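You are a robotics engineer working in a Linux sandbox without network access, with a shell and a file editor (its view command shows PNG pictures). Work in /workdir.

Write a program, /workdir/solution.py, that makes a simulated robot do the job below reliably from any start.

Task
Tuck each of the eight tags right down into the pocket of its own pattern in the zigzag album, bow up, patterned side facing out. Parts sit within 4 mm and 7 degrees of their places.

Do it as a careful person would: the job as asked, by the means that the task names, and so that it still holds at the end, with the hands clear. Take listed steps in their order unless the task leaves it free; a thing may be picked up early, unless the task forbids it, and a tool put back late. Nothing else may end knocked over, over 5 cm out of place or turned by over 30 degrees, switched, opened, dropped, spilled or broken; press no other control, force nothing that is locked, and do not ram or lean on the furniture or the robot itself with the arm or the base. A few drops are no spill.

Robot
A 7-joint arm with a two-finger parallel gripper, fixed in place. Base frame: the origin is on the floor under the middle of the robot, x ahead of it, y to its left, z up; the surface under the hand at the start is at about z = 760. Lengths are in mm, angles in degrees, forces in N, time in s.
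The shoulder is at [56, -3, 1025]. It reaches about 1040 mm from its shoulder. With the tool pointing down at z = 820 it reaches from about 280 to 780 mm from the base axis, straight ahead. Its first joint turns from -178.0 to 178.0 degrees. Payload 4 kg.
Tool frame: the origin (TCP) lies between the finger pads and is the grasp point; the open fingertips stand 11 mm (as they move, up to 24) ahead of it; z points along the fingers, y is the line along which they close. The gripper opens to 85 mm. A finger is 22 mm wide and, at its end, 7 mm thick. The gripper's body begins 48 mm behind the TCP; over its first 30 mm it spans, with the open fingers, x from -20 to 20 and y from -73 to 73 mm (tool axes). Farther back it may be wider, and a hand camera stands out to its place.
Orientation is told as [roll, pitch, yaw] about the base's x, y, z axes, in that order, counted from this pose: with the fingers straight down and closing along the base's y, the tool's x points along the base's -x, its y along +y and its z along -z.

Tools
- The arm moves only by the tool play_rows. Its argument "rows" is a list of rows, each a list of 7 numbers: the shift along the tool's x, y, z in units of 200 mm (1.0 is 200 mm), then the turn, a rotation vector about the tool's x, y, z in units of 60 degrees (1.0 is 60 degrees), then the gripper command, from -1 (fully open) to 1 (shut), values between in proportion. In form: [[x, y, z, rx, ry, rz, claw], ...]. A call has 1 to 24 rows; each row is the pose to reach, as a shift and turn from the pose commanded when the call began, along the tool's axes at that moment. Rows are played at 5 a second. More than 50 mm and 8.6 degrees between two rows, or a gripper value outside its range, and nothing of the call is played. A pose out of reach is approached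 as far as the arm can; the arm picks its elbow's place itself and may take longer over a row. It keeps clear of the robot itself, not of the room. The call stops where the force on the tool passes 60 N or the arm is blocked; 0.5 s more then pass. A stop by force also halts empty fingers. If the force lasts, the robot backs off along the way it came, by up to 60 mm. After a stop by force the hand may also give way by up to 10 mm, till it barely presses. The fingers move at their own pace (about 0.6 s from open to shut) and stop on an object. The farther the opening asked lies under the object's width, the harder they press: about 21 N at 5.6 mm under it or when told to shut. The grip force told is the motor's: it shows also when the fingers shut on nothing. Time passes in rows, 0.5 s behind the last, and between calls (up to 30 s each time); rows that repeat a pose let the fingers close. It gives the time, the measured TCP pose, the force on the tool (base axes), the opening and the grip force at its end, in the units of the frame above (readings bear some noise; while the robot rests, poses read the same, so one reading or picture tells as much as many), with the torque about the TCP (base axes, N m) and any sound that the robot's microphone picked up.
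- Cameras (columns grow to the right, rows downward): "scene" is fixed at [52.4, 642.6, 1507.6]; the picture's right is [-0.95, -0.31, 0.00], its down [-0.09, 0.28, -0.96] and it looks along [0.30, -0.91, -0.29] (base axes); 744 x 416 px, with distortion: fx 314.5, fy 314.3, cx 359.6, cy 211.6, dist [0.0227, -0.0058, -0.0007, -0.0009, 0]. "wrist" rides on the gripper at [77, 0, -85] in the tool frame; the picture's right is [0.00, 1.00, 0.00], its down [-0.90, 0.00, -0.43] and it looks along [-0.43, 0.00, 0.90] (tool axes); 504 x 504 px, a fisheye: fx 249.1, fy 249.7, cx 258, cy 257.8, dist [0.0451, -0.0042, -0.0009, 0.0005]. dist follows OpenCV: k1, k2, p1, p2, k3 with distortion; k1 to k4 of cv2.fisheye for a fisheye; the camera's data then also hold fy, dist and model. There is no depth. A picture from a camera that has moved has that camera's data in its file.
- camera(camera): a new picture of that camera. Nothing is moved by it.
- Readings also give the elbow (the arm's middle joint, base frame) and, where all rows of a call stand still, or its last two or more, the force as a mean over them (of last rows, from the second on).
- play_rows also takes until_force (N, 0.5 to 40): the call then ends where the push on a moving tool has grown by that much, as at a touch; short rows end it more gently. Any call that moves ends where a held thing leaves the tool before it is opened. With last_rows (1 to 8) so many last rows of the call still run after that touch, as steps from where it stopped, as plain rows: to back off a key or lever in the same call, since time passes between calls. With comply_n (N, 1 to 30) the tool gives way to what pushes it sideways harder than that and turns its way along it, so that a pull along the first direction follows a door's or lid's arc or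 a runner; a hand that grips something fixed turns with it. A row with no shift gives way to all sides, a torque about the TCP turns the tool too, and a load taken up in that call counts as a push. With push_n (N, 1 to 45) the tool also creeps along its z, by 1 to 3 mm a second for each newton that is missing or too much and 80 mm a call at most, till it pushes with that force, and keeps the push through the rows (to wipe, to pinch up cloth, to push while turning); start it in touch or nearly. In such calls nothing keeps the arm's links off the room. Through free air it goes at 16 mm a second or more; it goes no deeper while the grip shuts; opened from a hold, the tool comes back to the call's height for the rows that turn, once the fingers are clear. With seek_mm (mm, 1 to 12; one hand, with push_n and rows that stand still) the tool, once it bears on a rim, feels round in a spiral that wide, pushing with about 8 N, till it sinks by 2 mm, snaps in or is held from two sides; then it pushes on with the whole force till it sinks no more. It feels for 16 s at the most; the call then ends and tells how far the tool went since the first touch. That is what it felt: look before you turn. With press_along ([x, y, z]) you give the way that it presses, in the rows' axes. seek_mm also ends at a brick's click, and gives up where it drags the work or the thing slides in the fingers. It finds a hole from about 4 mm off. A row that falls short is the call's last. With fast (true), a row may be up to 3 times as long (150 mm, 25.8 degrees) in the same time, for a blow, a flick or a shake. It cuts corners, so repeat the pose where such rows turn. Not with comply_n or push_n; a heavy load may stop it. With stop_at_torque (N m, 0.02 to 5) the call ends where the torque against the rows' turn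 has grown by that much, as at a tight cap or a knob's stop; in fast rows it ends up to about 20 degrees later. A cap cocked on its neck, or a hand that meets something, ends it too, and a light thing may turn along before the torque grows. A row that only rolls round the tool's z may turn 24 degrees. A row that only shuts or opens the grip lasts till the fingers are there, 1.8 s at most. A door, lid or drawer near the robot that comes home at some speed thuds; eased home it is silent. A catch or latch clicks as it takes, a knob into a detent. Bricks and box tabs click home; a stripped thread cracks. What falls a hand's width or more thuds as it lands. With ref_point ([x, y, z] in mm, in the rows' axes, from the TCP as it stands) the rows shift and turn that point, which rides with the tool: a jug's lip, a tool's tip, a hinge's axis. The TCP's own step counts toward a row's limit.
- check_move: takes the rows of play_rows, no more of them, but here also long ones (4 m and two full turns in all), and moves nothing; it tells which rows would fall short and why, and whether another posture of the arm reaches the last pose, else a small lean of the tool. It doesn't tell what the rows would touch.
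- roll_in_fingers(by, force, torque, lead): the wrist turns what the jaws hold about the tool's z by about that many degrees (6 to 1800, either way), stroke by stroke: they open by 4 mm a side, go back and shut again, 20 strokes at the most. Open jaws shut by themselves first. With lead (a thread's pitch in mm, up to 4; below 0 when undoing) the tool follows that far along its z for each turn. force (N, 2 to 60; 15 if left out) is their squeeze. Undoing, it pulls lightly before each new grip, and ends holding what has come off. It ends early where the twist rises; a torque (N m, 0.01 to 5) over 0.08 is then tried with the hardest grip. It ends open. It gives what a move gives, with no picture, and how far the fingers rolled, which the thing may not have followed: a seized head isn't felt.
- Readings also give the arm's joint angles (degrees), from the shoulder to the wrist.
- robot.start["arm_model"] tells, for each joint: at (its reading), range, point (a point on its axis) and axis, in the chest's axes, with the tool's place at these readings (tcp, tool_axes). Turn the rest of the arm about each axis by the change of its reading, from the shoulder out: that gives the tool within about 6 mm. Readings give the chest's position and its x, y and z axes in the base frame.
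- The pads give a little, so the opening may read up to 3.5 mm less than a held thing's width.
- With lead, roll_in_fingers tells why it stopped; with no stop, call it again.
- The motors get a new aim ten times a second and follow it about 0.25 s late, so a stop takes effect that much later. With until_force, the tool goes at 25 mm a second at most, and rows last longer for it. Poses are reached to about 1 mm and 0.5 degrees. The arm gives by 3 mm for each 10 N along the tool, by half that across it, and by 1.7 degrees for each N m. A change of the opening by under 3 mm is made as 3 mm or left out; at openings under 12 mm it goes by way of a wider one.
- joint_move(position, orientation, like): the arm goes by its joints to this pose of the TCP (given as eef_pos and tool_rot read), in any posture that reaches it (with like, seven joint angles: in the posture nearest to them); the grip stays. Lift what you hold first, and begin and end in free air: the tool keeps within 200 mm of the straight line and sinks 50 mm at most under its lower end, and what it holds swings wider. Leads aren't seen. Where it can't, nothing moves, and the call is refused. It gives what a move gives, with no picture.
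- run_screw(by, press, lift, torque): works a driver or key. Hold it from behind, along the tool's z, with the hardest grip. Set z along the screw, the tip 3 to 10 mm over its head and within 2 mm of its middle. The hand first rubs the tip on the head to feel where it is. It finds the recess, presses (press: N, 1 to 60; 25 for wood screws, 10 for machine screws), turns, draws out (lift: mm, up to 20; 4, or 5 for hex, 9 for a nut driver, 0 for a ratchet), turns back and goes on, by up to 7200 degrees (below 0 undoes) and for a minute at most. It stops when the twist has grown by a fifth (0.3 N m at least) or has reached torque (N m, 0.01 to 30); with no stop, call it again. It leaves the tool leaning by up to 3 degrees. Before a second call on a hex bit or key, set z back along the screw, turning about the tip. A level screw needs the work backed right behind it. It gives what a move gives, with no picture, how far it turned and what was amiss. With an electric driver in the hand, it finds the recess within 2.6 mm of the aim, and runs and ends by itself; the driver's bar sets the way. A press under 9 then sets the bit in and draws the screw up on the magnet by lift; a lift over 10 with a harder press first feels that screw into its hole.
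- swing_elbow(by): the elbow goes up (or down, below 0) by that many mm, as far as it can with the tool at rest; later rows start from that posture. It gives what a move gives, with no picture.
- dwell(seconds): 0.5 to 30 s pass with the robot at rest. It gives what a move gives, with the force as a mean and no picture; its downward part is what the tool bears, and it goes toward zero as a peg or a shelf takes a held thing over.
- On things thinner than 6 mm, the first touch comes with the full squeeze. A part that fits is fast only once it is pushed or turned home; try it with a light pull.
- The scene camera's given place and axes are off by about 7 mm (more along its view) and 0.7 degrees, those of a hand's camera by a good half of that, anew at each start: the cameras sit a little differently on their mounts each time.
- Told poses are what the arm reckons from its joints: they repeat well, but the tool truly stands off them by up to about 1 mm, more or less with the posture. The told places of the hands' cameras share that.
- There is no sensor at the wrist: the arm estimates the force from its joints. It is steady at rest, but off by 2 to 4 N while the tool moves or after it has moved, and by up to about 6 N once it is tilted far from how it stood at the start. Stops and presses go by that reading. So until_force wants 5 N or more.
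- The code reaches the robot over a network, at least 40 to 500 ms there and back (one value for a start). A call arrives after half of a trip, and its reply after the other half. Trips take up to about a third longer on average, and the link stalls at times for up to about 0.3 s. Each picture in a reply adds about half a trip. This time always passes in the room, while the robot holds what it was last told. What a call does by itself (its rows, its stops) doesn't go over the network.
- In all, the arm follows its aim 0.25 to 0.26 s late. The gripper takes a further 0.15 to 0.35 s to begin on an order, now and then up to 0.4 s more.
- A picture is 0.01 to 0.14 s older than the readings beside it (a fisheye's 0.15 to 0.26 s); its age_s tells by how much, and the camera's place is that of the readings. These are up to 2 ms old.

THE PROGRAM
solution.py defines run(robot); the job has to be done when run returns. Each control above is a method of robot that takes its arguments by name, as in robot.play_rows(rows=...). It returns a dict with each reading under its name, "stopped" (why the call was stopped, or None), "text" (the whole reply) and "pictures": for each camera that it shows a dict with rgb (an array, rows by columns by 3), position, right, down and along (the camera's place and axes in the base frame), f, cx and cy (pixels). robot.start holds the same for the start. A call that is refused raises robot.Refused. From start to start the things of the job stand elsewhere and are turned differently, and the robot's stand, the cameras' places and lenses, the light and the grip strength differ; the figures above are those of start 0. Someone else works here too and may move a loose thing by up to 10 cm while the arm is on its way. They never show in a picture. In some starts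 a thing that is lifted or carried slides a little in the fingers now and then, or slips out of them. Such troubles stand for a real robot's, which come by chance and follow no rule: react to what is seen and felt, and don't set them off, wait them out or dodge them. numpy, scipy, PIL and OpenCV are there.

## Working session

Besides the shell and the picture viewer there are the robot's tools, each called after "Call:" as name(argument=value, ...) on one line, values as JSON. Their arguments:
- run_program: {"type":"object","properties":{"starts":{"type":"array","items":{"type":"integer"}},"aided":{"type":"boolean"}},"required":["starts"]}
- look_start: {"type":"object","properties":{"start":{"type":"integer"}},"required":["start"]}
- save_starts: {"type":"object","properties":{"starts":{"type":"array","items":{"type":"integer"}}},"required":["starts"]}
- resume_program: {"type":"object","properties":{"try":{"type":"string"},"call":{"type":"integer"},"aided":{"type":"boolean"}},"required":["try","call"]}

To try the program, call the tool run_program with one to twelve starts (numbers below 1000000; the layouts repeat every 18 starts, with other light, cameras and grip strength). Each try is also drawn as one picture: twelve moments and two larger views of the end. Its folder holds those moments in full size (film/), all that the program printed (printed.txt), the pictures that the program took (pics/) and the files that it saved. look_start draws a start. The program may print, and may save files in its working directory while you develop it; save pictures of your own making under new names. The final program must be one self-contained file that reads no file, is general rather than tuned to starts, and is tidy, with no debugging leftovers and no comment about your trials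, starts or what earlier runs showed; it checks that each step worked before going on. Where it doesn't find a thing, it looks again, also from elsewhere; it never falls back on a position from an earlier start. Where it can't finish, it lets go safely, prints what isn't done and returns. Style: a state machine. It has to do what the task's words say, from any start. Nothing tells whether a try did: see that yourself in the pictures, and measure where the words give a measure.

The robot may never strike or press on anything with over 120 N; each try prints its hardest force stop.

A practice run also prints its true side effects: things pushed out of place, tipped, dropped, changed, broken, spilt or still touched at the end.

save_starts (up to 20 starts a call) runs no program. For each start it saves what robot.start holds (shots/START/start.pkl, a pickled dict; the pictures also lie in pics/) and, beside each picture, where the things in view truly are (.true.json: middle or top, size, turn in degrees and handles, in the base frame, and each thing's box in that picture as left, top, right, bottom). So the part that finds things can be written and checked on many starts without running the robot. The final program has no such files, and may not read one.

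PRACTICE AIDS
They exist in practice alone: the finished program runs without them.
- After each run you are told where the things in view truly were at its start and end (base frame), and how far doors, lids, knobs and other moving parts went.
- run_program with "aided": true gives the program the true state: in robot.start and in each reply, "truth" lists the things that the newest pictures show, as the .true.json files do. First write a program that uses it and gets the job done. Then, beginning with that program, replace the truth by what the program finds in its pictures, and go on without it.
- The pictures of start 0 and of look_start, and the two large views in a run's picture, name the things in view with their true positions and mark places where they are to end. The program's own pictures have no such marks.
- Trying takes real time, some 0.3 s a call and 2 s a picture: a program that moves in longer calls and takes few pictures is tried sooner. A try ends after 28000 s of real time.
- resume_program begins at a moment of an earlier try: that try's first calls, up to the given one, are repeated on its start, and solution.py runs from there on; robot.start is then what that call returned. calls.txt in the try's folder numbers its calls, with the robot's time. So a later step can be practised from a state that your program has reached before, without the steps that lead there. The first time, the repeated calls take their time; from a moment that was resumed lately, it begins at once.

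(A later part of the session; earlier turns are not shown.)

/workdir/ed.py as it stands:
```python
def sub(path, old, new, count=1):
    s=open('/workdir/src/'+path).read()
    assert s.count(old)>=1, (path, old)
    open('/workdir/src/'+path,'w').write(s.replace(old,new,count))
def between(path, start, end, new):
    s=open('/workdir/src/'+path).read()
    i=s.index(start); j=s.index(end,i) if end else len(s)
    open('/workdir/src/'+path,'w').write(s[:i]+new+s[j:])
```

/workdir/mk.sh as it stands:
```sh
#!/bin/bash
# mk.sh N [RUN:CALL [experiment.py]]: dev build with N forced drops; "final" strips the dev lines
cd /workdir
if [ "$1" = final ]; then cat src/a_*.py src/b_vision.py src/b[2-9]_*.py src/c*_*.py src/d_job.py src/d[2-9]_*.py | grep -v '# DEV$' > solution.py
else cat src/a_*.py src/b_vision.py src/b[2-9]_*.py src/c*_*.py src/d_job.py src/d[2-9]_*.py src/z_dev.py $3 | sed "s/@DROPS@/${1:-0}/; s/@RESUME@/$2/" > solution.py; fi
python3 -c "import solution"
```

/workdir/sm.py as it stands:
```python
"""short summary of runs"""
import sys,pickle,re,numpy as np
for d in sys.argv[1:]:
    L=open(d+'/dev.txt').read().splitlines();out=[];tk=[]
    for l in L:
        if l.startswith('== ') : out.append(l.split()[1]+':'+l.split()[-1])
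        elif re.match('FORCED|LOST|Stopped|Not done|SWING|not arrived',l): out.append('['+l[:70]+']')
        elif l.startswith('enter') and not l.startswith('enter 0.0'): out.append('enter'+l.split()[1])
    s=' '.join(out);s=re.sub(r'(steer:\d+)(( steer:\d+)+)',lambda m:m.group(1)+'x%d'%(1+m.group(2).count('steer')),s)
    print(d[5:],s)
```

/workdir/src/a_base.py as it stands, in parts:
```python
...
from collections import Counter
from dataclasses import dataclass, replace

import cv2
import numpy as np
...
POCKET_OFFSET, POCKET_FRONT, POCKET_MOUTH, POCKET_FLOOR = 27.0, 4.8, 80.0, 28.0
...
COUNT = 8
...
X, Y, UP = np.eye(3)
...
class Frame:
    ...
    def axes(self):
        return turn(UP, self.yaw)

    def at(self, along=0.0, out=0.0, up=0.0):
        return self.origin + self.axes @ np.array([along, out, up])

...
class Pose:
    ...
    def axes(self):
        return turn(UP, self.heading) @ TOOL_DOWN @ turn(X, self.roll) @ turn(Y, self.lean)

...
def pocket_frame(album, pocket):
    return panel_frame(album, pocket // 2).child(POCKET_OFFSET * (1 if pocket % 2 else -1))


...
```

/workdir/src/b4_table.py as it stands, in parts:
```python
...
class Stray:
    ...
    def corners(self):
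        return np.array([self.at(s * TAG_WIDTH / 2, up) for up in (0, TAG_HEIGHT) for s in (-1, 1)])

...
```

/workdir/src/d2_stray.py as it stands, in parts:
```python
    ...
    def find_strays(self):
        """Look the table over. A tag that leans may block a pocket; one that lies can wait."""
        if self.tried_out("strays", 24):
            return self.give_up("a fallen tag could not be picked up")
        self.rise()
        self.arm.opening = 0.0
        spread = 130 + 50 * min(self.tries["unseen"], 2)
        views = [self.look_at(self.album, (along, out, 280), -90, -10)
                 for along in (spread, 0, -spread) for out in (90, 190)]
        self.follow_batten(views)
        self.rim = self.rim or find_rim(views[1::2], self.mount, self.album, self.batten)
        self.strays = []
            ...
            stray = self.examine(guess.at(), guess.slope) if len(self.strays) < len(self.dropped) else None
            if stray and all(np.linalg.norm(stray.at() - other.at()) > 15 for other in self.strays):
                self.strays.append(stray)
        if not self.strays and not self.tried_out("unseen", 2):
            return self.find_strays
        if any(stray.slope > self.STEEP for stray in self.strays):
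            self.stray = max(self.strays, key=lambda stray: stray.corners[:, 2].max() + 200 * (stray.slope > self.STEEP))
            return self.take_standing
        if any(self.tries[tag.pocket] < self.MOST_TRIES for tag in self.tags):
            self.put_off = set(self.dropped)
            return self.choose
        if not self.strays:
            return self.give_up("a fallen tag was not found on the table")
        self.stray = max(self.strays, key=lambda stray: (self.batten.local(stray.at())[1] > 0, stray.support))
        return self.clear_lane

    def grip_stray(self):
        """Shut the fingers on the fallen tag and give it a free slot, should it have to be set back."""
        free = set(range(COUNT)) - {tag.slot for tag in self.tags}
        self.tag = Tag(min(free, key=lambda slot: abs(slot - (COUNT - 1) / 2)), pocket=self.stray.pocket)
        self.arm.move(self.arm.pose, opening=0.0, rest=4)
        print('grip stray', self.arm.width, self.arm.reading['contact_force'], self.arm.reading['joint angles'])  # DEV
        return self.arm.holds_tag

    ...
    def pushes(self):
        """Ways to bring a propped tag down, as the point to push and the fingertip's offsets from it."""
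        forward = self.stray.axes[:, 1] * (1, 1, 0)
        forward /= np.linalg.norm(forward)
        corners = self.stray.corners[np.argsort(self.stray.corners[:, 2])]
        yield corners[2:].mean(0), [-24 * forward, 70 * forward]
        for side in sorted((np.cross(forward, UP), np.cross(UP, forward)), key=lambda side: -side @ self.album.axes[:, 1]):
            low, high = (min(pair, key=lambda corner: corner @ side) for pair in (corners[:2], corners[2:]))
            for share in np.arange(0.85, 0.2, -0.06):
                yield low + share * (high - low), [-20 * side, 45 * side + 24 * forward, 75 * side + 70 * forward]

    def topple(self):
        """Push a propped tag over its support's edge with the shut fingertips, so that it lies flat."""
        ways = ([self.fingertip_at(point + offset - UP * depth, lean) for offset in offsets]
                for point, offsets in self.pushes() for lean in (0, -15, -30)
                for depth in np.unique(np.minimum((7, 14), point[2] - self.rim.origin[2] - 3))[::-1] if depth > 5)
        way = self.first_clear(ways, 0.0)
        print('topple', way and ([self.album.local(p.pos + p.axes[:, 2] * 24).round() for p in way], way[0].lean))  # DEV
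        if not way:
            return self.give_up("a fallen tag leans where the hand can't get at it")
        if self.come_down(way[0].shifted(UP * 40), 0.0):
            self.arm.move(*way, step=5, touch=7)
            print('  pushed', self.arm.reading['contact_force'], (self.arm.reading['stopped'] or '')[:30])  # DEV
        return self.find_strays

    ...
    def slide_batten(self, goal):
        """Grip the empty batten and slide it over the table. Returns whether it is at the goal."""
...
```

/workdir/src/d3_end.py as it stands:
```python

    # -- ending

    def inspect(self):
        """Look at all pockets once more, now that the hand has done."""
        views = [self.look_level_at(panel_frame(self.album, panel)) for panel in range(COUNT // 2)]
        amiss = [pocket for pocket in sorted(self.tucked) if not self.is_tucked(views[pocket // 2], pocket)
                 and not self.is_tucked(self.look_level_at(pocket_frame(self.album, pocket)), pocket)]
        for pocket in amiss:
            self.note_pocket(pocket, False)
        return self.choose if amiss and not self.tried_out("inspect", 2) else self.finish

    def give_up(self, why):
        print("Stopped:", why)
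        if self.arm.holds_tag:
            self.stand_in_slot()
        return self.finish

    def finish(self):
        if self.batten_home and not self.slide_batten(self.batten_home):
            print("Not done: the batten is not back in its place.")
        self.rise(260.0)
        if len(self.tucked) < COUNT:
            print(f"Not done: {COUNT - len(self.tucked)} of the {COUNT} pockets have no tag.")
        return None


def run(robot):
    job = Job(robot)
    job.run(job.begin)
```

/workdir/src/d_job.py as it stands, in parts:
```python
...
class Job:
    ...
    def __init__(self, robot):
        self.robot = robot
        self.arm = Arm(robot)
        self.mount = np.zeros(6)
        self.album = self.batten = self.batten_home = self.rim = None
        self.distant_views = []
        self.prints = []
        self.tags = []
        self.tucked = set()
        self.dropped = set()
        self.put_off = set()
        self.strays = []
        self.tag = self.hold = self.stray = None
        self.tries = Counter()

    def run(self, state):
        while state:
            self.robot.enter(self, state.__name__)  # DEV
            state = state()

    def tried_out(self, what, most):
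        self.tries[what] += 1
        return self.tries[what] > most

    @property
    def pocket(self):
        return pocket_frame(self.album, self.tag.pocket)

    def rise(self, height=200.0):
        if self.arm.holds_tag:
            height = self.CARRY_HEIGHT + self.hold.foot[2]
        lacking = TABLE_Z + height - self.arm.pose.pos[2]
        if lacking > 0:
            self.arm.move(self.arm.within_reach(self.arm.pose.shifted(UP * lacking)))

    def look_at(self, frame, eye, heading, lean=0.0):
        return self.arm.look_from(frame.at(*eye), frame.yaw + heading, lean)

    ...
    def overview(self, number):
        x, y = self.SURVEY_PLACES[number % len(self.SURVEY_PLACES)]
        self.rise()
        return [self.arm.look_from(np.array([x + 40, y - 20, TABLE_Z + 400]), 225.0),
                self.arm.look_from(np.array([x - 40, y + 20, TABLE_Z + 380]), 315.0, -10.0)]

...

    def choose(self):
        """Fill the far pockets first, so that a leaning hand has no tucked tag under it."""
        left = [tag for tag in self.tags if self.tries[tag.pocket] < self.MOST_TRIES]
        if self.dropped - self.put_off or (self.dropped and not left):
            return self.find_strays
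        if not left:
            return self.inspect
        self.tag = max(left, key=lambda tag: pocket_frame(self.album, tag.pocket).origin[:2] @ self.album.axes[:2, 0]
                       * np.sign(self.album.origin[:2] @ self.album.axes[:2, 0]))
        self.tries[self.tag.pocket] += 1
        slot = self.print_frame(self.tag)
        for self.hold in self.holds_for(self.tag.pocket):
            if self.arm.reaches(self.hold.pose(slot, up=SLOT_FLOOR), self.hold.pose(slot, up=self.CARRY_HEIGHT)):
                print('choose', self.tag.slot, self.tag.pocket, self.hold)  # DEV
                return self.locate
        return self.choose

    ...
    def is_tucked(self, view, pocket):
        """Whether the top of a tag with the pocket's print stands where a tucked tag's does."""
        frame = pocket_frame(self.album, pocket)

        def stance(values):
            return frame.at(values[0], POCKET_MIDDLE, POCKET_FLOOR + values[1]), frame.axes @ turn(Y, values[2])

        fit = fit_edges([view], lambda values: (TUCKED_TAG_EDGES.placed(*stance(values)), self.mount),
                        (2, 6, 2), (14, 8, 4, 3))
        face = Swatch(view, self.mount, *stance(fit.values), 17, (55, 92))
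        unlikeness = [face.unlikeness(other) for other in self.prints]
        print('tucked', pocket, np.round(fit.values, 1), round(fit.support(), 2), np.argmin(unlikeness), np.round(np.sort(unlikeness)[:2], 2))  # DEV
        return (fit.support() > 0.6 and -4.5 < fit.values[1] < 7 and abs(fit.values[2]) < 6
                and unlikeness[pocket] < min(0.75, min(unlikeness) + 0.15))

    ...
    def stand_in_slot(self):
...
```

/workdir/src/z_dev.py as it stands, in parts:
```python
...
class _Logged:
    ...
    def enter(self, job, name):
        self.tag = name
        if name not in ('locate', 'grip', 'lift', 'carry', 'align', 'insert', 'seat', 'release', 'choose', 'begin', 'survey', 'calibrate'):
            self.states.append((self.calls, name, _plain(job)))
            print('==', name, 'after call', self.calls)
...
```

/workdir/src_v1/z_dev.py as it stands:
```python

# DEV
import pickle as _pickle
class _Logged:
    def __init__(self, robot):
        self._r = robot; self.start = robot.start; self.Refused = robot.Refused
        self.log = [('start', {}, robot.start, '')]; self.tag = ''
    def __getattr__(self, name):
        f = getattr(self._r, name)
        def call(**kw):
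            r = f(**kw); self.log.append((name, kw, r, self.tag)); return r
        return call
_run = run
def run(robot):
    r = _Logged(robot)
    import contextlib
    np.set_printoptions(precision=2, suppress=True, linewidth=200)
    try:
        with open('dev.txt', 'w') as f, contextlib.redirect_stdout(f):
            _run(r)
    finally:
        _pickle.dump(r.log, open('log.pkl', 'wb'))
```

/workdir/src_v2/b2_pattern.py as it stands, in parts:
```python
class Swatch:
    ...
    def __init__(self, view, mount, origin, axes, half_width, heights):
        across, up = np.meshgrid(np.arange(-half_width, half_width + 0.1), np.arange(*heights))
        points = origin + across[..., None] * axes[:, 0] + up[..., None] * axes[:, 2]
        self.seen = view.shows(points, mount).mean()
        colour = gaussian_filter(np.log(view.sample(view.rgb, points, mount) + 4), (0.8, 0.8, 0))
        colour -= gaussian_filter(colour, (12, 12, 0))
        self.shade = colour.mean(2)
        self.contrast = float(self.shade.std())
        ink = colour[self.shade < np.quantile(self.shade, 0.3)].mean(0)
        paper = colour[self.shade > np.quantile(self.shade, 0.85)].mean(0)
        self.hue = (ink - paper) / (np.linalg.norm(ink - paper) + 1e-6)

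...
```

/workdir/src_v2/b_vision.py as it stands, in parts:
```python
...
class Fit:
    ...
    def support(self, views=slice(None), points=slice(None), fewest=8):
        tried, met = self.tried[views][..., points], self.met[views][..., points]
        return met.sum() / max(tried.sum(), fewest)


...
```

View /workdir/v/b.png

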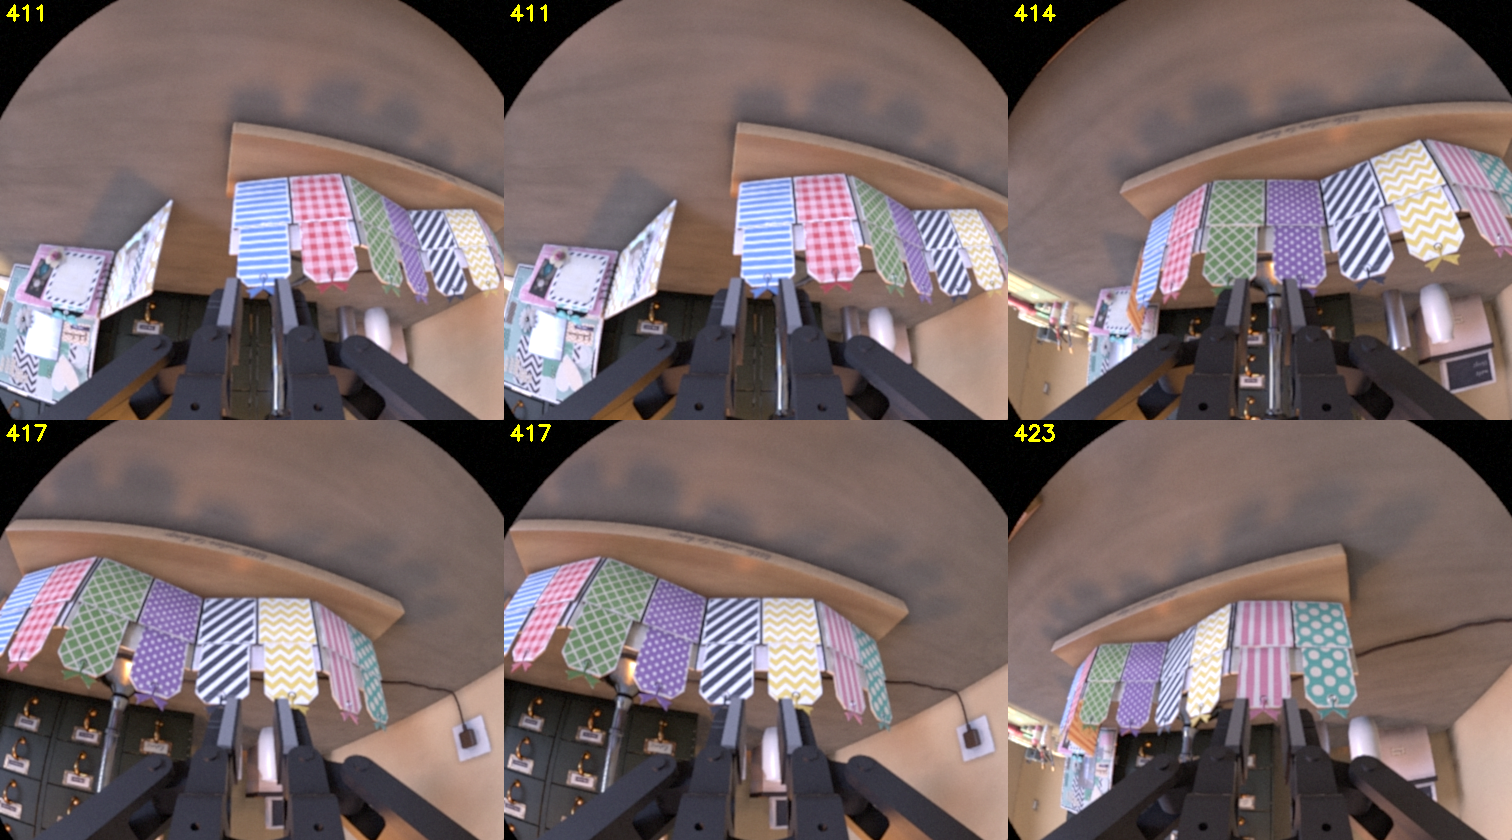

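View /workdir/v/a.png

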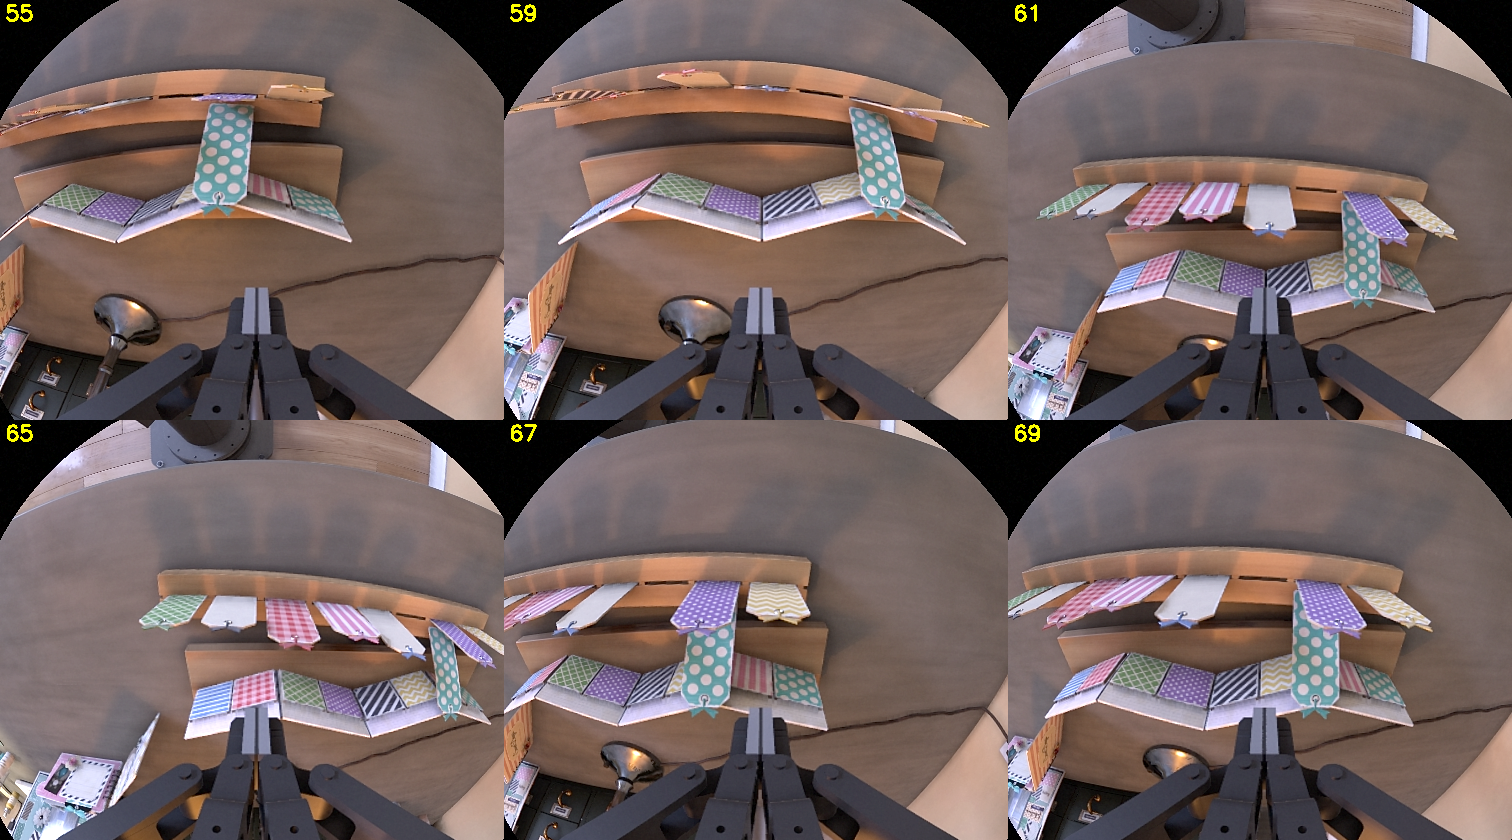

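```bash
cd /workdir && cp -r src src_v3 && python3 - <<'E'
from ed import *
sub('d_job.py','''        self.rise()
        return self.look_at(frame, (0, 185, 210), -90, -35)''','''        self.rise()
        self.arm.opening = 0.0
        return self.look_at(frame, (0, 185, 215), -90, -42)''')
sub('d_job.py','fit.support() > 0.6 and -4.5','fit.support() > 0.45 and -4.5')
sub('b_vision.py','''self.shade < np.quantile''','''self.shade <= np.quantile''')
sub('b_vision.py','''self.shade > np.quantile''','''self.shade >= np.quantile''')
sub('d_job.py','''            self.robot.enter(self, state.__name__)  # DEV
            state = state()
''','''            self.robot.enter(self, state.__name__)  # DEV
            try:
                state = state()
            except (self.robot.Refused, ValueError) as error:
                __import__('traceback').print_exc(file=__import__('sys').stdout)  # DEV
                state = None if self.tried_out("errors", 2) else self.give_up(error)
        if self.trouble:
            print("Stopped:", self.trouble)
        if len(self.tucked) < COUNT:
            print(f"Not done: {COUNT - len(self.tucked)} of the {COUNT} pockets have no tag.")
        if self.batten_home:
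            print("Not done: the batten is not back in its place.")
''')
sub('d_job.py','self.tag = self.hold = self.stray = None','self.tag = self.hold = self.stray = self.trouble = None')
between('d3_end.py','    def give_up(self, why):','def run(robot):','''    def give_up(self, why):
        self.trouble = why
        return self.finish

    def finish(self):
        """Stand a tag that is still held in the batten, put the batten back and lift the hand clear."""
        if self.arm.holds_tag:
            self.stand_in_slot()
        if self.batten_home and self.slide_batten(self.batten_home):
            self.batten_home = None
        self.rise(260.0)
        return None


''')
sub('d_job.py','''    def choose(self):
        """Fill the far pockets first, so that a leaning hand has no tucked tag under it."""
        left = [tag for tag in self.tags if self.tries[tag.pocket] < self.MOST_TRIES]
        if self.dropped - self.put_off or (self.dropped and not left):
            return self.find_strays
        if not left:
            return self.inspect
        self.tag = max(left, key=lambda tag: pocket_frame(self.album, tag.pocket).origin[:2] @ self.album.axes[:2, 0]
                       * np.sign(self.album.origin[:2] @ self.album.axes[:2, 0]))
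''','''    def is_blocked(self, pocket):
        mouth = pocket_frame(self.album, pocket).at(up=POCKET_MOUTH + 10)
        return any(np.linalg.norm(stray.at(up=up) - mouth) < 48 for stray in self.strays for up in (16, 53, 90))

    @property
    def tags_left(self):
        """The tags in the batten that are still worth a try and have a free way to their pockets."""
        return [tag for tag in self.tags if self.tries[tag.pocket] < self.MOST_TRIES and not self.is_blocked(tag.pocket)]

    def choose(self):
        """Fill the far pockets first, so that a leaning hand has no tucked tag under it."""
        if self.dropped - self.put_off or (self.dropped and not self.tags_left):
            return self.find_strays
        if not self.tags_left:
            return self.inspect
        away = np.sign(self.album.origin @ self.album.axes[:, 0])
        self.tag = max(self.tags_left, key=lambda tag: away * tag.pocket)
''')
sub('d2_stray.py','''        if any(self.tries[tag.pocket] < self.MOST_TRIES for tag in self.tags):
            self.put_off = set(self.dropped)
            return self.choose
        if not self.strays:
            return self.give_up("a fallen tag was not found on the table")
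''','''        if self.tags_left or not self.strays:
            return self.leave_strays("a fallen tag was not found on the table")
''')
sub('d2_stray.py','''            return self.give_up("a fallen tag could not be picked up")''','''            return self.leave_strays("a fallen tag could not be picked up")''')
sub('d2_stray.py','''            return self.give_up("a fallen tag leans where the hand can't get at it")''','''            return self.leave_strays("a fallen tag leans where the hand can't get at it")''')
sub('d2_stray.py','''    def grip_stray(self):''','''    def leave_strays(self, why):
        """Go on with the tags in the batten, and give up only if there are none."""
        self.put_off = set(self.dropped)
        return self.choose if self.tags_left else self.give_up(why)

    def grip_stray(self):''')
sub('d2_stray.py','''        for side in sorted((np.cross(forward, UP), np.cross(UP, forward)), key=lambda side: -side @ self.album.axes[:, 1]):
            low, high = (min(pair, key=lambda corner: corner @ side) for pair in (corners[:2], corners[2:]))
            for share in np.arange(0.85, 0.2, -0.06):
                yield low + share * (high - low), [-20 * side, 45 * side + 24 * forward, 75 * side + 70 * forward]
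''','''        sides = sorted((np.cross(forward, UP), np.cross(UP, forward)), key=lambda side: -side @ self.album.axes[:, 1])
        for veer, side, share in product((forward, 0 * forward), sides, np.arange(0.85, 0.2, -0.06)):
            low, high = (min(pair, key=lambda corner: corner @ side) for pair in (corners[:2], corners[2:]))
            yield low + share * (high - low), [-20 * side, 45 * side + 24 * veer, 75 * side + 70 * veer]
''')
sub('a_base.py','''from dataclasses import dataclass, replace
''','''from dataclasses import dataclass, replace
from itertools import product
''')
E
cat runs/019_start3/dev.txt | grep "==" ; ./mk.sh 0 019_start3:52
```

```text
== read_tags after call 20
== miss_tag after call 39
== check_pocket after call 41
== read_tags after call 43
== find_strays after call 52
== take_standing after call 69
== topple after call 69
== finish after call 69Traceback (most recent call last):
  File "<stdin>", line 7, in <module>
  File "/workdir/ed.py", line 3, in sub
    assert s.count(old)>=1, (path, old)
           ^^^^^^^^^^^^^^^
AssertionError: ('b_vision.py', 'self.shade < np.quantile')
```

Call:
resume_program(try="019_start3", call=52, aided=true)

```text
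start 3: the program ran to its end; ended at 135 s after 18 calls; force stops 0; side effects: none; picture: runs/020_start3/film.png
truly, at the start (base frame, mm): teal pocket tag middle [570.0, -67.0, 822.0], turned -138.0 degrees; pink pocket tag middle [489.0, -133.0, 822.0], turned -138.0 degrees; yellow pocket tag middle [644.0, 5.0, 822.0], turned -138.0 degrees; black pocket tag middle [411.0, -202.0, 822.0], turned 42.0 degrees; purple pocket tag middle [609.0, -33.0, 822.0], turned -138.0 degrees; green pocket tag middle [372.0, -236.0, 822.0], turned -138.0 degrees; red pocket tag middle [453.0, -171.0, 822.0], turned -138.0 degrees; blue pocket tag middle [531.0, -102.0, 822.0], turned 42.0 degrees; album cover middle [460.0, -533.0, 822.0], turned to 139.3 degrees (shut 0.0, open 194.0); metal table lamp middle [696.0, -435.0, 1081.0], turned -135.0 degrees; dotted tag middle [419.0, -676.0, 840.0], turned -135.0 degrees; scrapbook album middle [412.0, -712.0, 822.0], turned -135.0 degrees; pink page middle [399.0, -698.0, 820.0], turned to 10.6 degrees (shut 0.0, open 186.0); slotted batten middle [510.0, -117.0, 773.0], turned -138.0 degrees; teal page middle [402.0, -710.0, 823.0], turned to 6.8 degrees (shut 0.0, open 182.0); journal card middle [381.0, -733.0, 848.0], turned -131.0 degrees
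truly, at the end (base frame, mm): teal pocket tag middle [637.0, -68.0, 829.0], turned -139.0 degrees; pink pocket tag middle [489.0, -133.0, 822.0], turned -138.0 degrees; yellow pocket tag middle [644.0, 5.0, 822.0], turned -138.0 degrees; black pocket tag middle [411.0, -202.0, 822.0], turned 42.0 degrees; purple pocket tag middle [609.0, -33.0, 822.0], turned -138.0 degrees; green pocket tag middle [372.0, -236.0, 822.0], turned -138.0 degrees; red pocket tag middle [453.0, -171.0, 822.0], turned -138.0 degrees; blue pocket tag middle [531.0, -102.0, 822.0], turned 42.0 degrees; pocket album middle [598.0, -173.0, 812.0], turned -135.0 degrees; slotted batten middle [510.0, -117.0, 773.0], turned -138.0 degrees; metal table lamp middle [696.0, -435.0, 1081.0], turned -135.0 degrees; metal table lamp cord middle [914.0, -73.0, 769.0]; lamp button middle [650.0, -447.0, 789.0], slid to -0.0 (shut 0.0, open 4.0)
truly, parts that move: album cover turns from 0 (shut) to 194 (open) degrees: 139.3 at the start, 139.3 to 139.3 on the way, 139.3 at the end; pink page turns from 0 (shut) to 186 (open) degrees: 10.6 at the start, 10.6 to 10.6 on the way, 10.6 at the end; teal page turns from 0 (shut) to 182 (open) degrees: 6.8 at the start, 6.8 to 6.8 on the way, 6.8 at the end; lamp shade turns from 0 (shut) to 360 (open) degrees: 0 at the start, 0 to 0 on the way, 0 at the end; lamp button slides from 0 (shut) to 4 (open) mm: -0 at the start, -0 to -0 on the way, -0 at the end
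```

```bash
cd /workdir && python3 - <<'E'
from ed import *
sub('b2_pattern.py','''self.shade < np.quantile''','''self.shade <= np.quantile''')
sub('b2_pattern.py','''self.shade > np.quantile''','''self.shade >= np.quantile''')
sub('d_job.py','''            self.robot.enter(self, state.__name__)  # DEV
            state = state()
''','''            self.robot.enter(self, state.__name__)  # DEV
            try:
                state = state()
            except (self.robot.Refused, ValueError) as error:
                __import__('traceback').print_exc(file=__import__('sys').stdout)  # DEV
                state = None if self.tried_out("errors", 2) else self.give_up(str(error))
        if self.trouble:
            print("Stopped:", self.trouble)
        if len(self.tucked) < COUNT:
            print(f"Not done: {COUNT - len(self.tucked)} of the {COUNT} pockets have no tag.")
        if self.batten_home:
            print("Not done: the batten is not back in its place.")
''')
sub('d_job.py','self.tag = self.hold = self.stray = None','self.tag = self.hold = self.stray = self.trouble = None')
between('d3_end.py','    def give_up(self, why):','def run(robot):','''    def give_up(self, why):
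        self.trouble = why
        return self.finish

    def finish(self):
        """Stand a tag that is still held in the batten, put the batten back and lift the hand clear."""
        if self.arm.holds_tag:
            self.stand_in_slot()
        if self.batten_home and self.slide_batten(self.batten_home):
            self.batten_home = None
        self.rise(260.0)
        return None


''')
sub('d_job.py','''    def choose(self):
        """Fill the far pockets first, so that a leaning hand has no tucked tag under it."""
        left = [tag for tag in self.tags if self.tries[tag.pocket] < self.MOST_TRIES]
        if self.dropped - self.put_off or (self.dropped and not left):
            return self.find_strays
        if not left:
            return self.inspect
        self.tag = max(left, key=lambda tag: pocket_frame(self.album, tag.pocket).origin[:2] @ self.album.axes[:2, 0]
                       * np.sign(self.album.origin[:2] @ self.album.axes[:2, 0]))
''','''    def is_blocked(self, pocket):
        mouth = pocket_frame(self.album, pocket).at(up=POCKET_MOUTH + 10)
        return any(np.linalg.norm(stray.at(up=up) - mouth) < 48 for stray in self.strays for up in (16, 53, 90))

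    @property
    def tags_left(self):
        """The tags in the batten that are still worth a try and have a free way to their pockets."""
        return [tag for tag in self.tags if self.tries[tag.pocket] < self.MOST_TRIES and not self.is_blocked(tag.pocket)]

    def choose(self):
        """Fill the far pockets first, so that a leaning hand has no tucked tag under it."""
        if self.dropped - self.put_off or (self.dropped and not self.tags_left):
            return self.find_strays
        if not self.tags_left:
            return self.inspect
        away = np.sign(self.album.origin @ self.album.axes[:, 0])
        self.tag = max(self.tags_left, key=lambda tag: away * tag.pocket)
''')
sub('d2_stray.py','''        if any(self.tries[tag.pocket] < self.MOST_TRIES for tag in self.tags):
            self.put_off = set(self.dropped)
            return self.choose
        if not self.strays:
            return self.give_up("a fallen tag was not found on the table")
''','''        if self.tags_left or not self.strays:
            return self.leave_strays("a fallen tag was not found on the table")
''')
sub('d2_stray.py','''            return self.give_up("a fallen tag could not be picked up")''','''            return self.leave_strays("a fallen tag could not be picked up")''')
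sub('d2_stray.py','''            return self.give_up("a fallen tag leans where the hand can't get at it")''','''            return self.leave_strays("a fallen tag leans where the hand can't get at it")''')
sub('d2_stray.py','''    def grip_stray(self):''','''    def leave_strays(self, why):
        """Go on with the tags in the batten, and give up only if there are none."""
        self.put_off = set(self.dropped)
        return self.choose if self.tags_left else self.give_up(why)

    def grip_stray(self):''')
sub('d2_stray.py','''        for side in sorted((np.cross(forward, UP), np.cross(UP, forward)), key=lambda side: -side @ self.album.axes[:, 1]):
            low, high = (min(pair, key=lambda corner: corner @ side) for pair in (corners[:2], corners[2:]))
            for share in np.arange(0.85, 0.2, -0.06):
                yield low + share * (high - low), [-20 * side, 45 * side + 24 * forward, 75 * side + 70 * forward]
''','''        sides = sorted((np.cross(forward, UP), np.cross(UP, forward)), key=lambda side: -side @ self.album.axes[:, 1])
        for veer, side, share in product((forward, 0 * forward), sides, np.arange(0.85, 0.2, -0.06)):
            low, high = (min(pair, key=lambda corner: corner @ side) for pair in (corners[:2], corners[2:]))
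            yield low + share * (high - low), [-20 * side, 45 * side + 24 * veer, 75 * side + 70 * veer]
''')
sub('a_base.py','''from dataclasses import dataclass, replace
''','''from dataclasses import dataclass, replace
from itertools import product
''')
print('edited')
E
./mk.sh 0 019_start3:52 && echo built
```

```text
edited
built
```

Call:
resume_program(try="019_start3", call=52, aided=true)

```text
start 3: the program ran to its end; ended at 1068 s after 461 calls; force stops 0; side effects: none; picture: runs/021_start3/film.png
truly, at the start (base frame, mm): teal pocket tag middle [570.0, -67.0, 822.0], turned -138.0 degrees; pink pocket tag middle [489.0, -133.0, 822.0], turned -138.0 degrees; yellow pocket tag middle [644.0, 5.0, 822.0], turned -138.0 degrees; black pocket tag middle [411.0, -202.0, 822.0], turned 42.0 degrees; purple pocket tag middle [609.0, -33.0, 822.0], turned -138.0 degrees; green pocket tag middle [372.0, -236.0, 822.0], turned -138.0 degrees; red pocket tag middle [453.0, -171.0, 822.0], turned -138.0 degrees; blue pocket tag middle [531.0, -102.0, 822.0], turned 42.0 degrees; album cover middle [460.0, -533.0, 822.0], turned to 139.3 degrees (shut 0.0, open 194.0); metal table lamp middle [696.0, -435.0, 1081.0], turned -135.0 degrees; dotted tag middle [419.0, -676.0, 840.0], turned -135.0 degrees; scrapbook album middle [412.0, -712.0, 822.0], turned -135.0 degrees; pink page middle [399.0, -698.0, 820.0], turned to 10.6 degrees (shut 0.0, open 186.0); slotted batten middle [510.0, -117.0, 773.0], turned -138.0 degrees; teal page middle [402.0, -710.0, 823.0], turned to 6.8 degrees (shut 0.0, open 182.0); journal card middle [381.0, -733.0, 848.0], turned -131.0 degrees
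truly, at the end (base frame, mm): teal pocket tag middle [737.0, -52.0, 844.0], turned -153.0 degrees; pink pocket tag middle [689.0, -76.0, 844.0], turned -153.0 degrees; yellow pocket tag middle [650.0, -116.0, 844.0], turned -117.0 degrees; black pocket tag middle [625.0, -164.0, 844.0], turned -117.0 degrees; purple pocket tag middle [588.0, -201.0, 844.0], turned -153.0 degrees; green pocket tag middle [541.0, -226.0, 844.0], turned -153.0 degrees; red pocket tag middle [500.0, -267.0, 844.0], turned -117.0 degrees; blue pocket tag middle [476.0, -314.0, 844.0], turned -117.0 degrees; slotted batten middle [509.0, -118.0, 773.0], turned -138.0 degrees; pocket album middle [600.0, -176.0, 812.0], turned -135.0 degrees; metal table lamp middle [696.0, -435.0, 1081.0], turned -135.0 degrees; album cover middle [460.0, -533.0, 822.0], turned to 139.3 degrees (shut 0.0, open 194.0); lamp button middle [650.0, -447.0, 789.0], slid to -0.0 (shut 0.0, open 4.0); lamp shade middle [696.0, -435.0, 1289.0], turned to 0.0 degrees (shut 0.0, open 360.0)
truly, parts that move: album cover turns from 0 (shut) to 194 (open) degrees: 139.3 at the start, 139.3 to 139.3 on the way, 139.3 at the end; pink page turns from 0 (shut) to 186 (open) degrees: 10.6 at the start, 10.6 to 10.6 on the way, 10.6 at the end; teal page turns from 0 (shut) to 182 (open) degrees: 6.8 at the start, 6.8 to 6.8 on the way, 6.8 at the end; lamp button slides from 0 (shut) to 4 (open) mm: -0 at the start, -0 to -0 on the way, -0 at the end; lamp shade turns from 0 (shut) to 360 (open) degrees: 0 at the start, 0 to 0 on the way, 0 at the end; gold dotted page turns from 0 (shut) to 178 (open) degrees: 3.2 at the start, 3.2 to 3.2 on the way, 3.2 at the end
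```

```bash
cd /workdir && python3 sm.py runs/021_start3; grep "tucked" runs/021_start3/dev.txt | tail -8; ./mk.sh 1 && echo built
```

```text
021_start3 find_strays:52 take_standing:69 topple:69 find_strays:74 take_standing:91 topple:91 find_strays:224 clear_lane:241 steer:255 topple:259 find_strays:264 clear_lane:281 steer:281 topple:286 find_strays:291 clear_lane:308 steer:308 topple:313 find_strays:318 clear_lane:335 steer:335 topple:340 find_strays:345 clear_lane:362 steer:362x10 pinch:469 inspect:489 finish:499
tucked 0 [0.5 2.5 0.3] 1.0 0 [0.16 1.19]
tucked 1 [-0.3  2.2 -0. ] 1.0 1 [0.1  0.45]
tucked 2 [0.4 2.7 0.6] 1.0 2 [0.12 0.92]
tucked 3 [-0.2  2.3  0.5] 0.84 3 [0.19 1.16]
tucked 4 [-0.8  1.8  0.2] 0.97 4 [0.06 0.81]
tucked 5 [-0.2  2.  -0.1] 1.0 5 [0.28 1.06]
tucked 6 [-0.4  1.8 -0.1] 0.84 6 [0.11 0.45]
tucked 7 [-0.7  2.2 -0.2] 1.0 7 [0.18 1.13]
built
```

Call:
run_program(starts=[4,7,8,9,10,11], aided=true)

```text
start 4: the program ran to its end; ended at 458 s after 291 calls; force stops 0; side effects: none; picture: runs/022_start4/film.png
truly, at the start (base frame, mm): teal pocket tag middle [661.0, -75.0, 822.0], turned -137.0 degrees; pink pocket tag middle [582.0, -142.0, 822.0], turned -137.0 degrees; yellow pocket tag middle [734.0, 0.0, 822.0], turned -137.0 degrees; black pocket tag middle [506.0, -213.0, 822.0], turned 43.0 degrees; purple pocket tag middle [699.0, -39.0, 822.0], turned -137.0 degrees; green pocket tag middle [468.0, -249.0, 822.0], turned -137.0 degrees; red pocket tag middle [548.0, -181.0, 822.0], turned -137.0 degrees; blue pocket tag middle [624.0, -110.0, 822.0], turned 43.0 degrees
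truly, at the end (base frame, mm): teal pocket tag middle [845.0, -86.0, 844.0], turned -153.0 degrees; pink pocket tag middle [797.0, -112.0, 844.0], turned -153.0 degrees; yellow pocket tag middle [657.0, -151.0, 761.0], turned -61.0 degrees; black pocket tag middle [732.0, -198.0, 844.0], turned -117.0 degrees; purple pocket tag middle [695.0, -238.0, 844.0], turned -153.0 degrees; green pocket tag middle [648.0, -261.0, 844.0], turned -153.0 degrees; red pocket tag middle [606.0, -301.0, 844.0], turned -117.0 degrees; blue pocket tag middle [581.0, -350.0, 844.0], turned -117.0 degrees; slotted batten middle [602.0, -126.0, 773.0], turned -137.0 degrees; pocket album middle [706.0, -211.0, 812.0], turned -135.0 degrees; metal table lamp middle [802.0, -470.0, 1081.0], turned -135.0 degrees; album cover middle [566.0, -568.0, 822.0], turned to 139.3 degrees (shut 0.0, open 194.0); lamp button middle [756.0, -482.0, 789.0], slid to -0.0 (shut 0.0, open 4.0)
truly, parts that move: album cover turns from 0 (shut) to 194 (open) degrees: 139.3 at the start, 139.3 to 139.3 on the way, 139.3 at the end; lamp shade turns from 0 (shut) to 360 (open) degrees: 0 at the start, 0 to 0 on the way, 0 at the end; lamp button slides from 0 (shut) to 4 (open) mm: -0 at the start, -0 to -0 on the way, -0 at the end; pink page turns from 0 (shut) to 186 (open) degrees: 10.6 at the start, 10.6 to 10.6 on the way, 10.6 at the end

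start 7: the program ran to its end; ended at 882 s after 484 calls; force stops 0; side effects: none; picture: runs/022_start7/film.png
truly, at the start (base frame, mm): teal pocket tag middle [608.0, 51.0, 822.0], turned -137.0 degrees; pink pocket tag middle [528.0, -16.0, 822.0], turned -137.0 degrees; yellow pocket tag middle [681.0, 126.0, 822.0], turned -137.0 degrees; black pocket tag middle [452.0, -87.0, 822.0], turned 43.0 degrees; purple pocket tag middle [646.0, 87.0, 822.0], turned -137.0 degrees; green pocket tag middle [414.0, -122.0, 822.0], turned -137.0 degrees; red pocket tag middle [494.0, -55.0, 822.0], turned -137.0 degrees; blue pocket tag middle [570.0, 16.0, 822.0], turned 43.0 degrees; slotted batten middle [549.0, 0.0, 773.0], turned -137.0 degrees; pocket album middle [668.0, -102.0, 812.0], turned -135.0 degrees
truly, at the end (base frame, mm): teal pocket tag middle [810.0, 17.0, 844.0], turned -153.0 degrees; pink pocket tag middle [761.0, -8.0, 844.0], turned -153.0 degrees; yellow pocket tag middle [722.0, -45.0, 844.0], turned -117.0 degrees; black pocket tag middle [698.0, -94.0, 844.0], turned -117.0 degrees; purple pocket tag middle [659.0, -133.0, 844.0], turned -153.0 degrees; green pocket tag middle [612.0, -156.0, 844.0], turned -153.0 degrees; red pocket tag middle [571.0, -195.0, 844.0], turned -117.0 degrees; blue pocket tag middle [546.0, -244.0, 844.0], turned -117.0 degrees; slotted batten middle [548.0, 1.0, 773.0], turned -137.0 degrees; pocket album middle [671.0, -106.0, 812.0], turned -135.0 degrees; metal table lamp middle [767.0, -364.0, 1081.0], turned -135.0 degrees; album cover middle [531.0, -462.0, 822.0], turned to 139.3 degrees (shut 0.0, open 194.0)
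truly, parts that move: lamp shade turns from 0 (shut) to 360 (open) degrees: 0 at the start, 0 to 0 on the way, 0 at the end; album cover turns from 0 (shut) to 194 (open) degrees: 139.3 at the start, 139.3 to 139.3 on the way, 139.3 at the end; lamp button slides from 0 (shut) to 4 (open) mm: -0 at the start, -0 to -0 on the way, -0 at the end; pink page turns from 0 (shut) to 186 (open) degrees: 10.6 at the start, 10.6 to 10.6 on the way, 10.6 at the end; teal page turns from 0 (shut) to 182 (open) degrees: 6.8 at the start, 6.8 to 6.8 on the way, 6.8 at the end

start 8: the program ran to its end; ended at 642 s after 361 calls; force stops 0; side effects: none; picture: runs/022_start8/film.png
truly, at the start (base frame, mm): teal pocket tag middle [585.0, -27.0, 822.0], turned -142.0 degrees; pink pocket tag middle [500.0, -88.0, 822.0], turned -142.0 degrees; yellow pocket tag middle [663.0, 41.0, 822.0], turned -142.0 degrees; black pocket tag middle [419.0, -153.0, 822.0], turned 38.0 degrees; purple pocket tag middle [626.0, 5.0, 822.0], turned -142.0 degrees; green pocket tag middle [378.0, -185.0, 822.0], turned -142.0 degrees; red pocket tag middle [463.0, -124.0, 822.0], turned -142.0 degrees; blue pocket tag middle [544.0, -60.0, 822.0], turned 38.0 degrees; slotted batten middle [522.0, -74.0, 773.0], turned -142.0 degrees; pocket album middle [668.0, -173.0, 812.0], turned -135.0 degrees
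truly, at the end (base frame, mm): teal pocket tag middle [810.0, -51.0, 844.0], turned -153.0 degrees; pink pocket tag middle [762.0, -75.0, 844.0], turned -153.0 degrees; yellow pocket tag middle [721.0, -116.0, 844.0], turned -117.0 degrees; black pocket tag middle [698.0, -162.0, 844.0], turned -117.0 degrees; purple pocket tag middle [660.0, -202.0, 844.0], turned -153.0 degrees; green pocket tag middle [612.0, -226.0, 844.0], turned -153.0 degrees; red pocket tag middle [572.0, -266.0, 844.0], turned -117.0 degrees; blue pocket tag middle [547.0, -314.0, 844.0], turned -117.0 degrees; slotted batten middle [522.0, -72.0, 773.0], turned -141.0 degrees; pocket album middle [671.0, -176.0, 812.0], turned -135.0 degrees; metal table lamp middle [767.0, -435.0, 1081.0], turned -135.0 degrees; album cover middle [531.0, -533.0, 822.0], turned to 139.3 degrees (shut 0.0, open 194.0)
truly, parts that move: lamp shade turns from 0 (shut) to 360 (open) degrees: 0 at the start, 0 to 0 on the way, 0 at the end; lamp button slides from 0 (shut) to 4 (open) mm: -0 at the start, -0 to -0 on the way, -0 at the end; album cover turns from 0 (shut) to 194 (open) degrees: 139.3 at the start, 139.3 to 139.3 on the way, 139.3 at the end; pink page turns from 0 (shut) to 186 (open) degrees: 10.6 at the start, 10.6 to 10.6 on the way, 10.6 at the end; teal page turns from 0 (shut) to 182 (open) degrees: 6.8 at the start, 6.8 to 6.8 on the way, 6.8 at the end

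start 9: the program ran to its end; ended at 793 s after 459 calls; force stops 0; side effects: none; picture: runs/022_start9/film.png
truly, at the start (base frame, mm): teal pocket tag middle [508.0, 6.0, 822.0], turned -128.0 degrees; pink pocket tag middle [440.0, -73.0, 822.0], turned -128.0 degrees; yellow pocket tag middle [568.0, 91.0, 822.0], turned -128.0 degrees; black pocket tag middle [376.0, -155.0, 822.0], turned 52.0 degrees; purple pocket tag middle [540.0, 47.0, 822.0], turned -128.0 degrees; green pocket tag middle [345.0, -196.0, 822.0], turned -128.0 degrees; red pocket tag middle [412.0, -117.0, 822.0], turned -128.0 degrees; blue pocket tag middle [476.0, -35.0, 822.0], turned 52.0 degrees; metal table lamp middle [661.0, -400.0, 1081.0], turned -135.0 degrees; pocket album middle [562.0, -138.0, 812.0], turned -135.0 degrees; lamp button middle [615.0, -412.0, 789.0], slid to -0.0 (shut 0.0, open 4.0); album cover middle [425.0, -498.0, 822.0], turned to 139.3 degrees (shut 0.0, open 194.0); slotted batten middle [458.0, -54.0, 773.0], turned -128.0 degrees; lamp shade middle [661.0, -400.0, 1289.0], turned to 0.0 degrees (shut 0.0, open 360.0); dotted tag middle [383.0, -641.0, 840.0], turned -135.0 degrees
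truly, at the end (base frame, mm): teal pocket tag middle [706.0, -18.0, 844.0], turned -153.0 degrees; pink pocket tag middle [657.0, -41.0, 844.0], turned -153.0 degrees; yellow pocket tag middle [617.0, -80.0, 844.0], turned -117.0 degrees; black pocket tag middle [593.0, -128.0, 844.0], turned -117.0 degrees; purple pocket tag middle [555.0, -167.0, 844.0], turned -154.0 degrees; green pocket tag middle [507.0, -191.0, 844.0], turned -154.0 degrees; red pocket tag middle [466.0, -230.0, 844.0], turned -118.0 degrees; blue pocket tag middle [441.0, -277.0, 844.0], turned -118.0 degrees; slotted batten middle [457.0, -52.0, 773.0], turned -128.0 degrees; pocket album middle [566.0, -141.0, 812.0], turned -135.0 degrees; metal table lamp middle [661.0, -400.0, 1081.0], turned -135.0 degrees; album cover middle [425.0, -498.0, 822.0], turned to 139.3 degrees (shut 0.0, open 194.0); lamp button middle [615.0, -412.0, 789.0], slid to -0.0 (shut 0.0, open 4.0); lamp shade middle [661.0, -400.0, 1289.0], turned to 0.0 degrees (shut 0.0, open 360.0)
truly, parts that move: lamp button slides from 0 (shut) to 4 (open) mm: -0 at the start, -0 to -0 on the way, -0 at the end; album cover turns from 0 (shut) to 194 (open) degrees: 139.3 at the start, 139.3 to 139.3 on the way, 139.3 at the end; lamp shade turns from 0 (shut) to 360 (open) degrees: 0 at the start, 0 to 0 on the way, 0 at the end; pink page turns from 0 (shut) to 186 (open) degrees: 10.6 at the start, 10.6 to 10.6 on the way, 10.6 at the end

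start 10: the program ran to its end; ended at 754 s after 420 calls; force stops 0; side effects: none; picture: runs/022_start10/film.png
truly, at the start (base frame, mm): teal pocket tag middle [606.0, -60.0, 822.0], turned -140.0 degrees; pink pocket tag middle [523.0, -123.0, 822.0], turned -140.0 degrees; yellow pocket tag middle [683.0, 10.0, 822.0], turned -140.0 degrees; black pocket tag middle [443.0, -189.0, 822.0], turned 40.0 degrees; purple pocket tag middle [646.0, -27.0, 822.0], turned -140.0 degrees; green pocket tag middle [403.0, -222.0, 822.0], turned -140.0 degrees; red pocket tag middle [486.0, -160.0, 822.0], turned -140.0 degrees; blue pocket tag middle [566.0, -94.0, 822.0], turned 40.0 degrees; slotted batten middle [545.0, -108.0, 773.0], turned -140.0 degrees
truly, at the end (base frame, mm): teal pocket tag middle [771.0, -85.0, 844.0], turned -153.0 degrees; pink pocket tag middle [722.0, -110.0, 844.0], turned -153.0 degrees; yellow pocket tag middle [685.0, -150.0, 844.0], turned -117.0 degrees; black pocket tag middle [661.0, -198.0, 844.0], turned -117.0 degrees; purple pocket tag middle [623.0, -236.0, 844.0], turned -153.0 degrees; green pocket tag middle [575.0, -260.0, 844.0], turned -153.0 degrees; red pocket tag middle [535.0, -300.0, 844.0], turned -117.0 degrees; blue pocket tag middle [510.0, -349.0, 844.0], turned -117.0 degrees; slotted batten middle [544.0, -107.0, 773.0], turned -140.0 degrees; pocket album middle [634.0, -209.0, 812.0], turned -135.0 degrees; metal table lamp middle [732.0, -470.0, 1081.0], turned -135.0 degrees; album cover middle [496.0, -568.0, 822.0], turned to 139.3 degrees (shut 0.0, open 194.0); lamp button middle [686.0, -482.0, 789.0], slid to -0.0 (shut 0.0, open 4.0)
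truly, parts that move: lamp shade turns from 0 (shut) to 360 (open) degrees: 0 at the start, 0 to 0 on the way, 0 at the end; lamp button slides from 0 (shut) to 4 (open) mm: -0 at the start, -0 to -0 on the way, -0 at the end; album cover turns from 0 (shut) to 194 (open) degrees: 139.3 at the start, 139.3 to 139.3 on the way, 139.3 at the end; pink page turns from 0 (shut) to 186 (open) degrees: 10.6 at the start, 10.6 to 10.6 on the way, 10.6 at the end; teal page turns from 0 (shut) to 182 (open) degrees: 6.8 at the start, 6.8 to 6.8 on the way, 6.8 at the end

start 11: the program ran to its end; ended at 1031 s after 590 calls; force stops 0; side effects: none; picture: runs/022_start11/film.png
truly, at the start (base frame, mm): teal pocket tag middle [567.0, 49.0, 822.0], turned -126.0 degrees; pink pocket tag middle [501.0, -31.0, 822.0], turned -126.0 degrees; yellow pocket tag middle [625.0, 136.0, 822.0], turned -126.0 degrees; black pocket tag middle [440.0, -115.0, 822.0], turned 54.0 degrees; purple pocket tag middle [598.0, 91.0, 822.0], turned -126.0 degrees; green pocket tag middle [409.0, -157.0, 822.0], turned -126.0 degrees; red pocket tag middle [475.0, -76.0, 822.0], turned -126.0 degrees; blue pocket tag middle [536.0, 7.0, 822.0], turned 54.0 degrees; slotted batten middle [519.0, -12.0, 773.0], turned -126.0 degrees; pocket album middle [633.0, -138.0, 812.0], turned -135.0 degrees
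truly, at the end (base frame, mm): teal pocket tag middle [775.0, -16.0, 844.0], turned -153.0 degrees; pink pocket tag middle [727.0, -41.0, 844.0], turned -153.0 degrees; yellow pocket tag middle [686.0, -80.0, 844.0], turned -117.0 degrees; black pocket tag middle [662.0, -130.0, 844.0], turned -117.0 degrees; purple pocket tag middle [625.0, -166.0, 844.0], turned -153.0 degrees; green pocket tag middle [577.0, -191.0, 844.0], turned -153.0 degrees; red pocket tag middle [536.0, -230.0, 844.0], turned -118.0 degrees; blue pocket tag middle [512.0, -278.0, 844.0], turned -117.0 degrees; slotted batten middle [518.0, -11.0, 773.0], turned -127.0 degrees; pocket album middle [636.0, -141.0, 812.0], turned -135.0 degrees; metal table lamp middle [732.0, -400.0, 1081.0], turned -135.0 degrees; album cover middle [496.0, -497.0, 822.0], turned to 139.3 degrees (shut 0.0, open 194.0)
truly, parts that move: lamp shade turns from 0 (shut) to 360 (open) degrees: 0 at the start, 0 to 0 on the way, 0 at the end; lamp button slides from 0 (shut) to 4 (open) mm: -0 at the start, -0 to -0 on the way, -0 at the end; album cover turns from 0 (shut) to 194 (open) degrees: 139.3 at the start, 139.3 to 139.3 on the way, 139.3 at the end; pink page turns from 0 (shut) to 186 (open) degrees: 10.6 at the start, 10.6 to 10.6 on the way, 10.6 at the end; teal page turns from 0 (shut) to 182 (open) degrees: 6.8 at the start, 6.8 to 6.8 on the way, 6.8 at the end
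```

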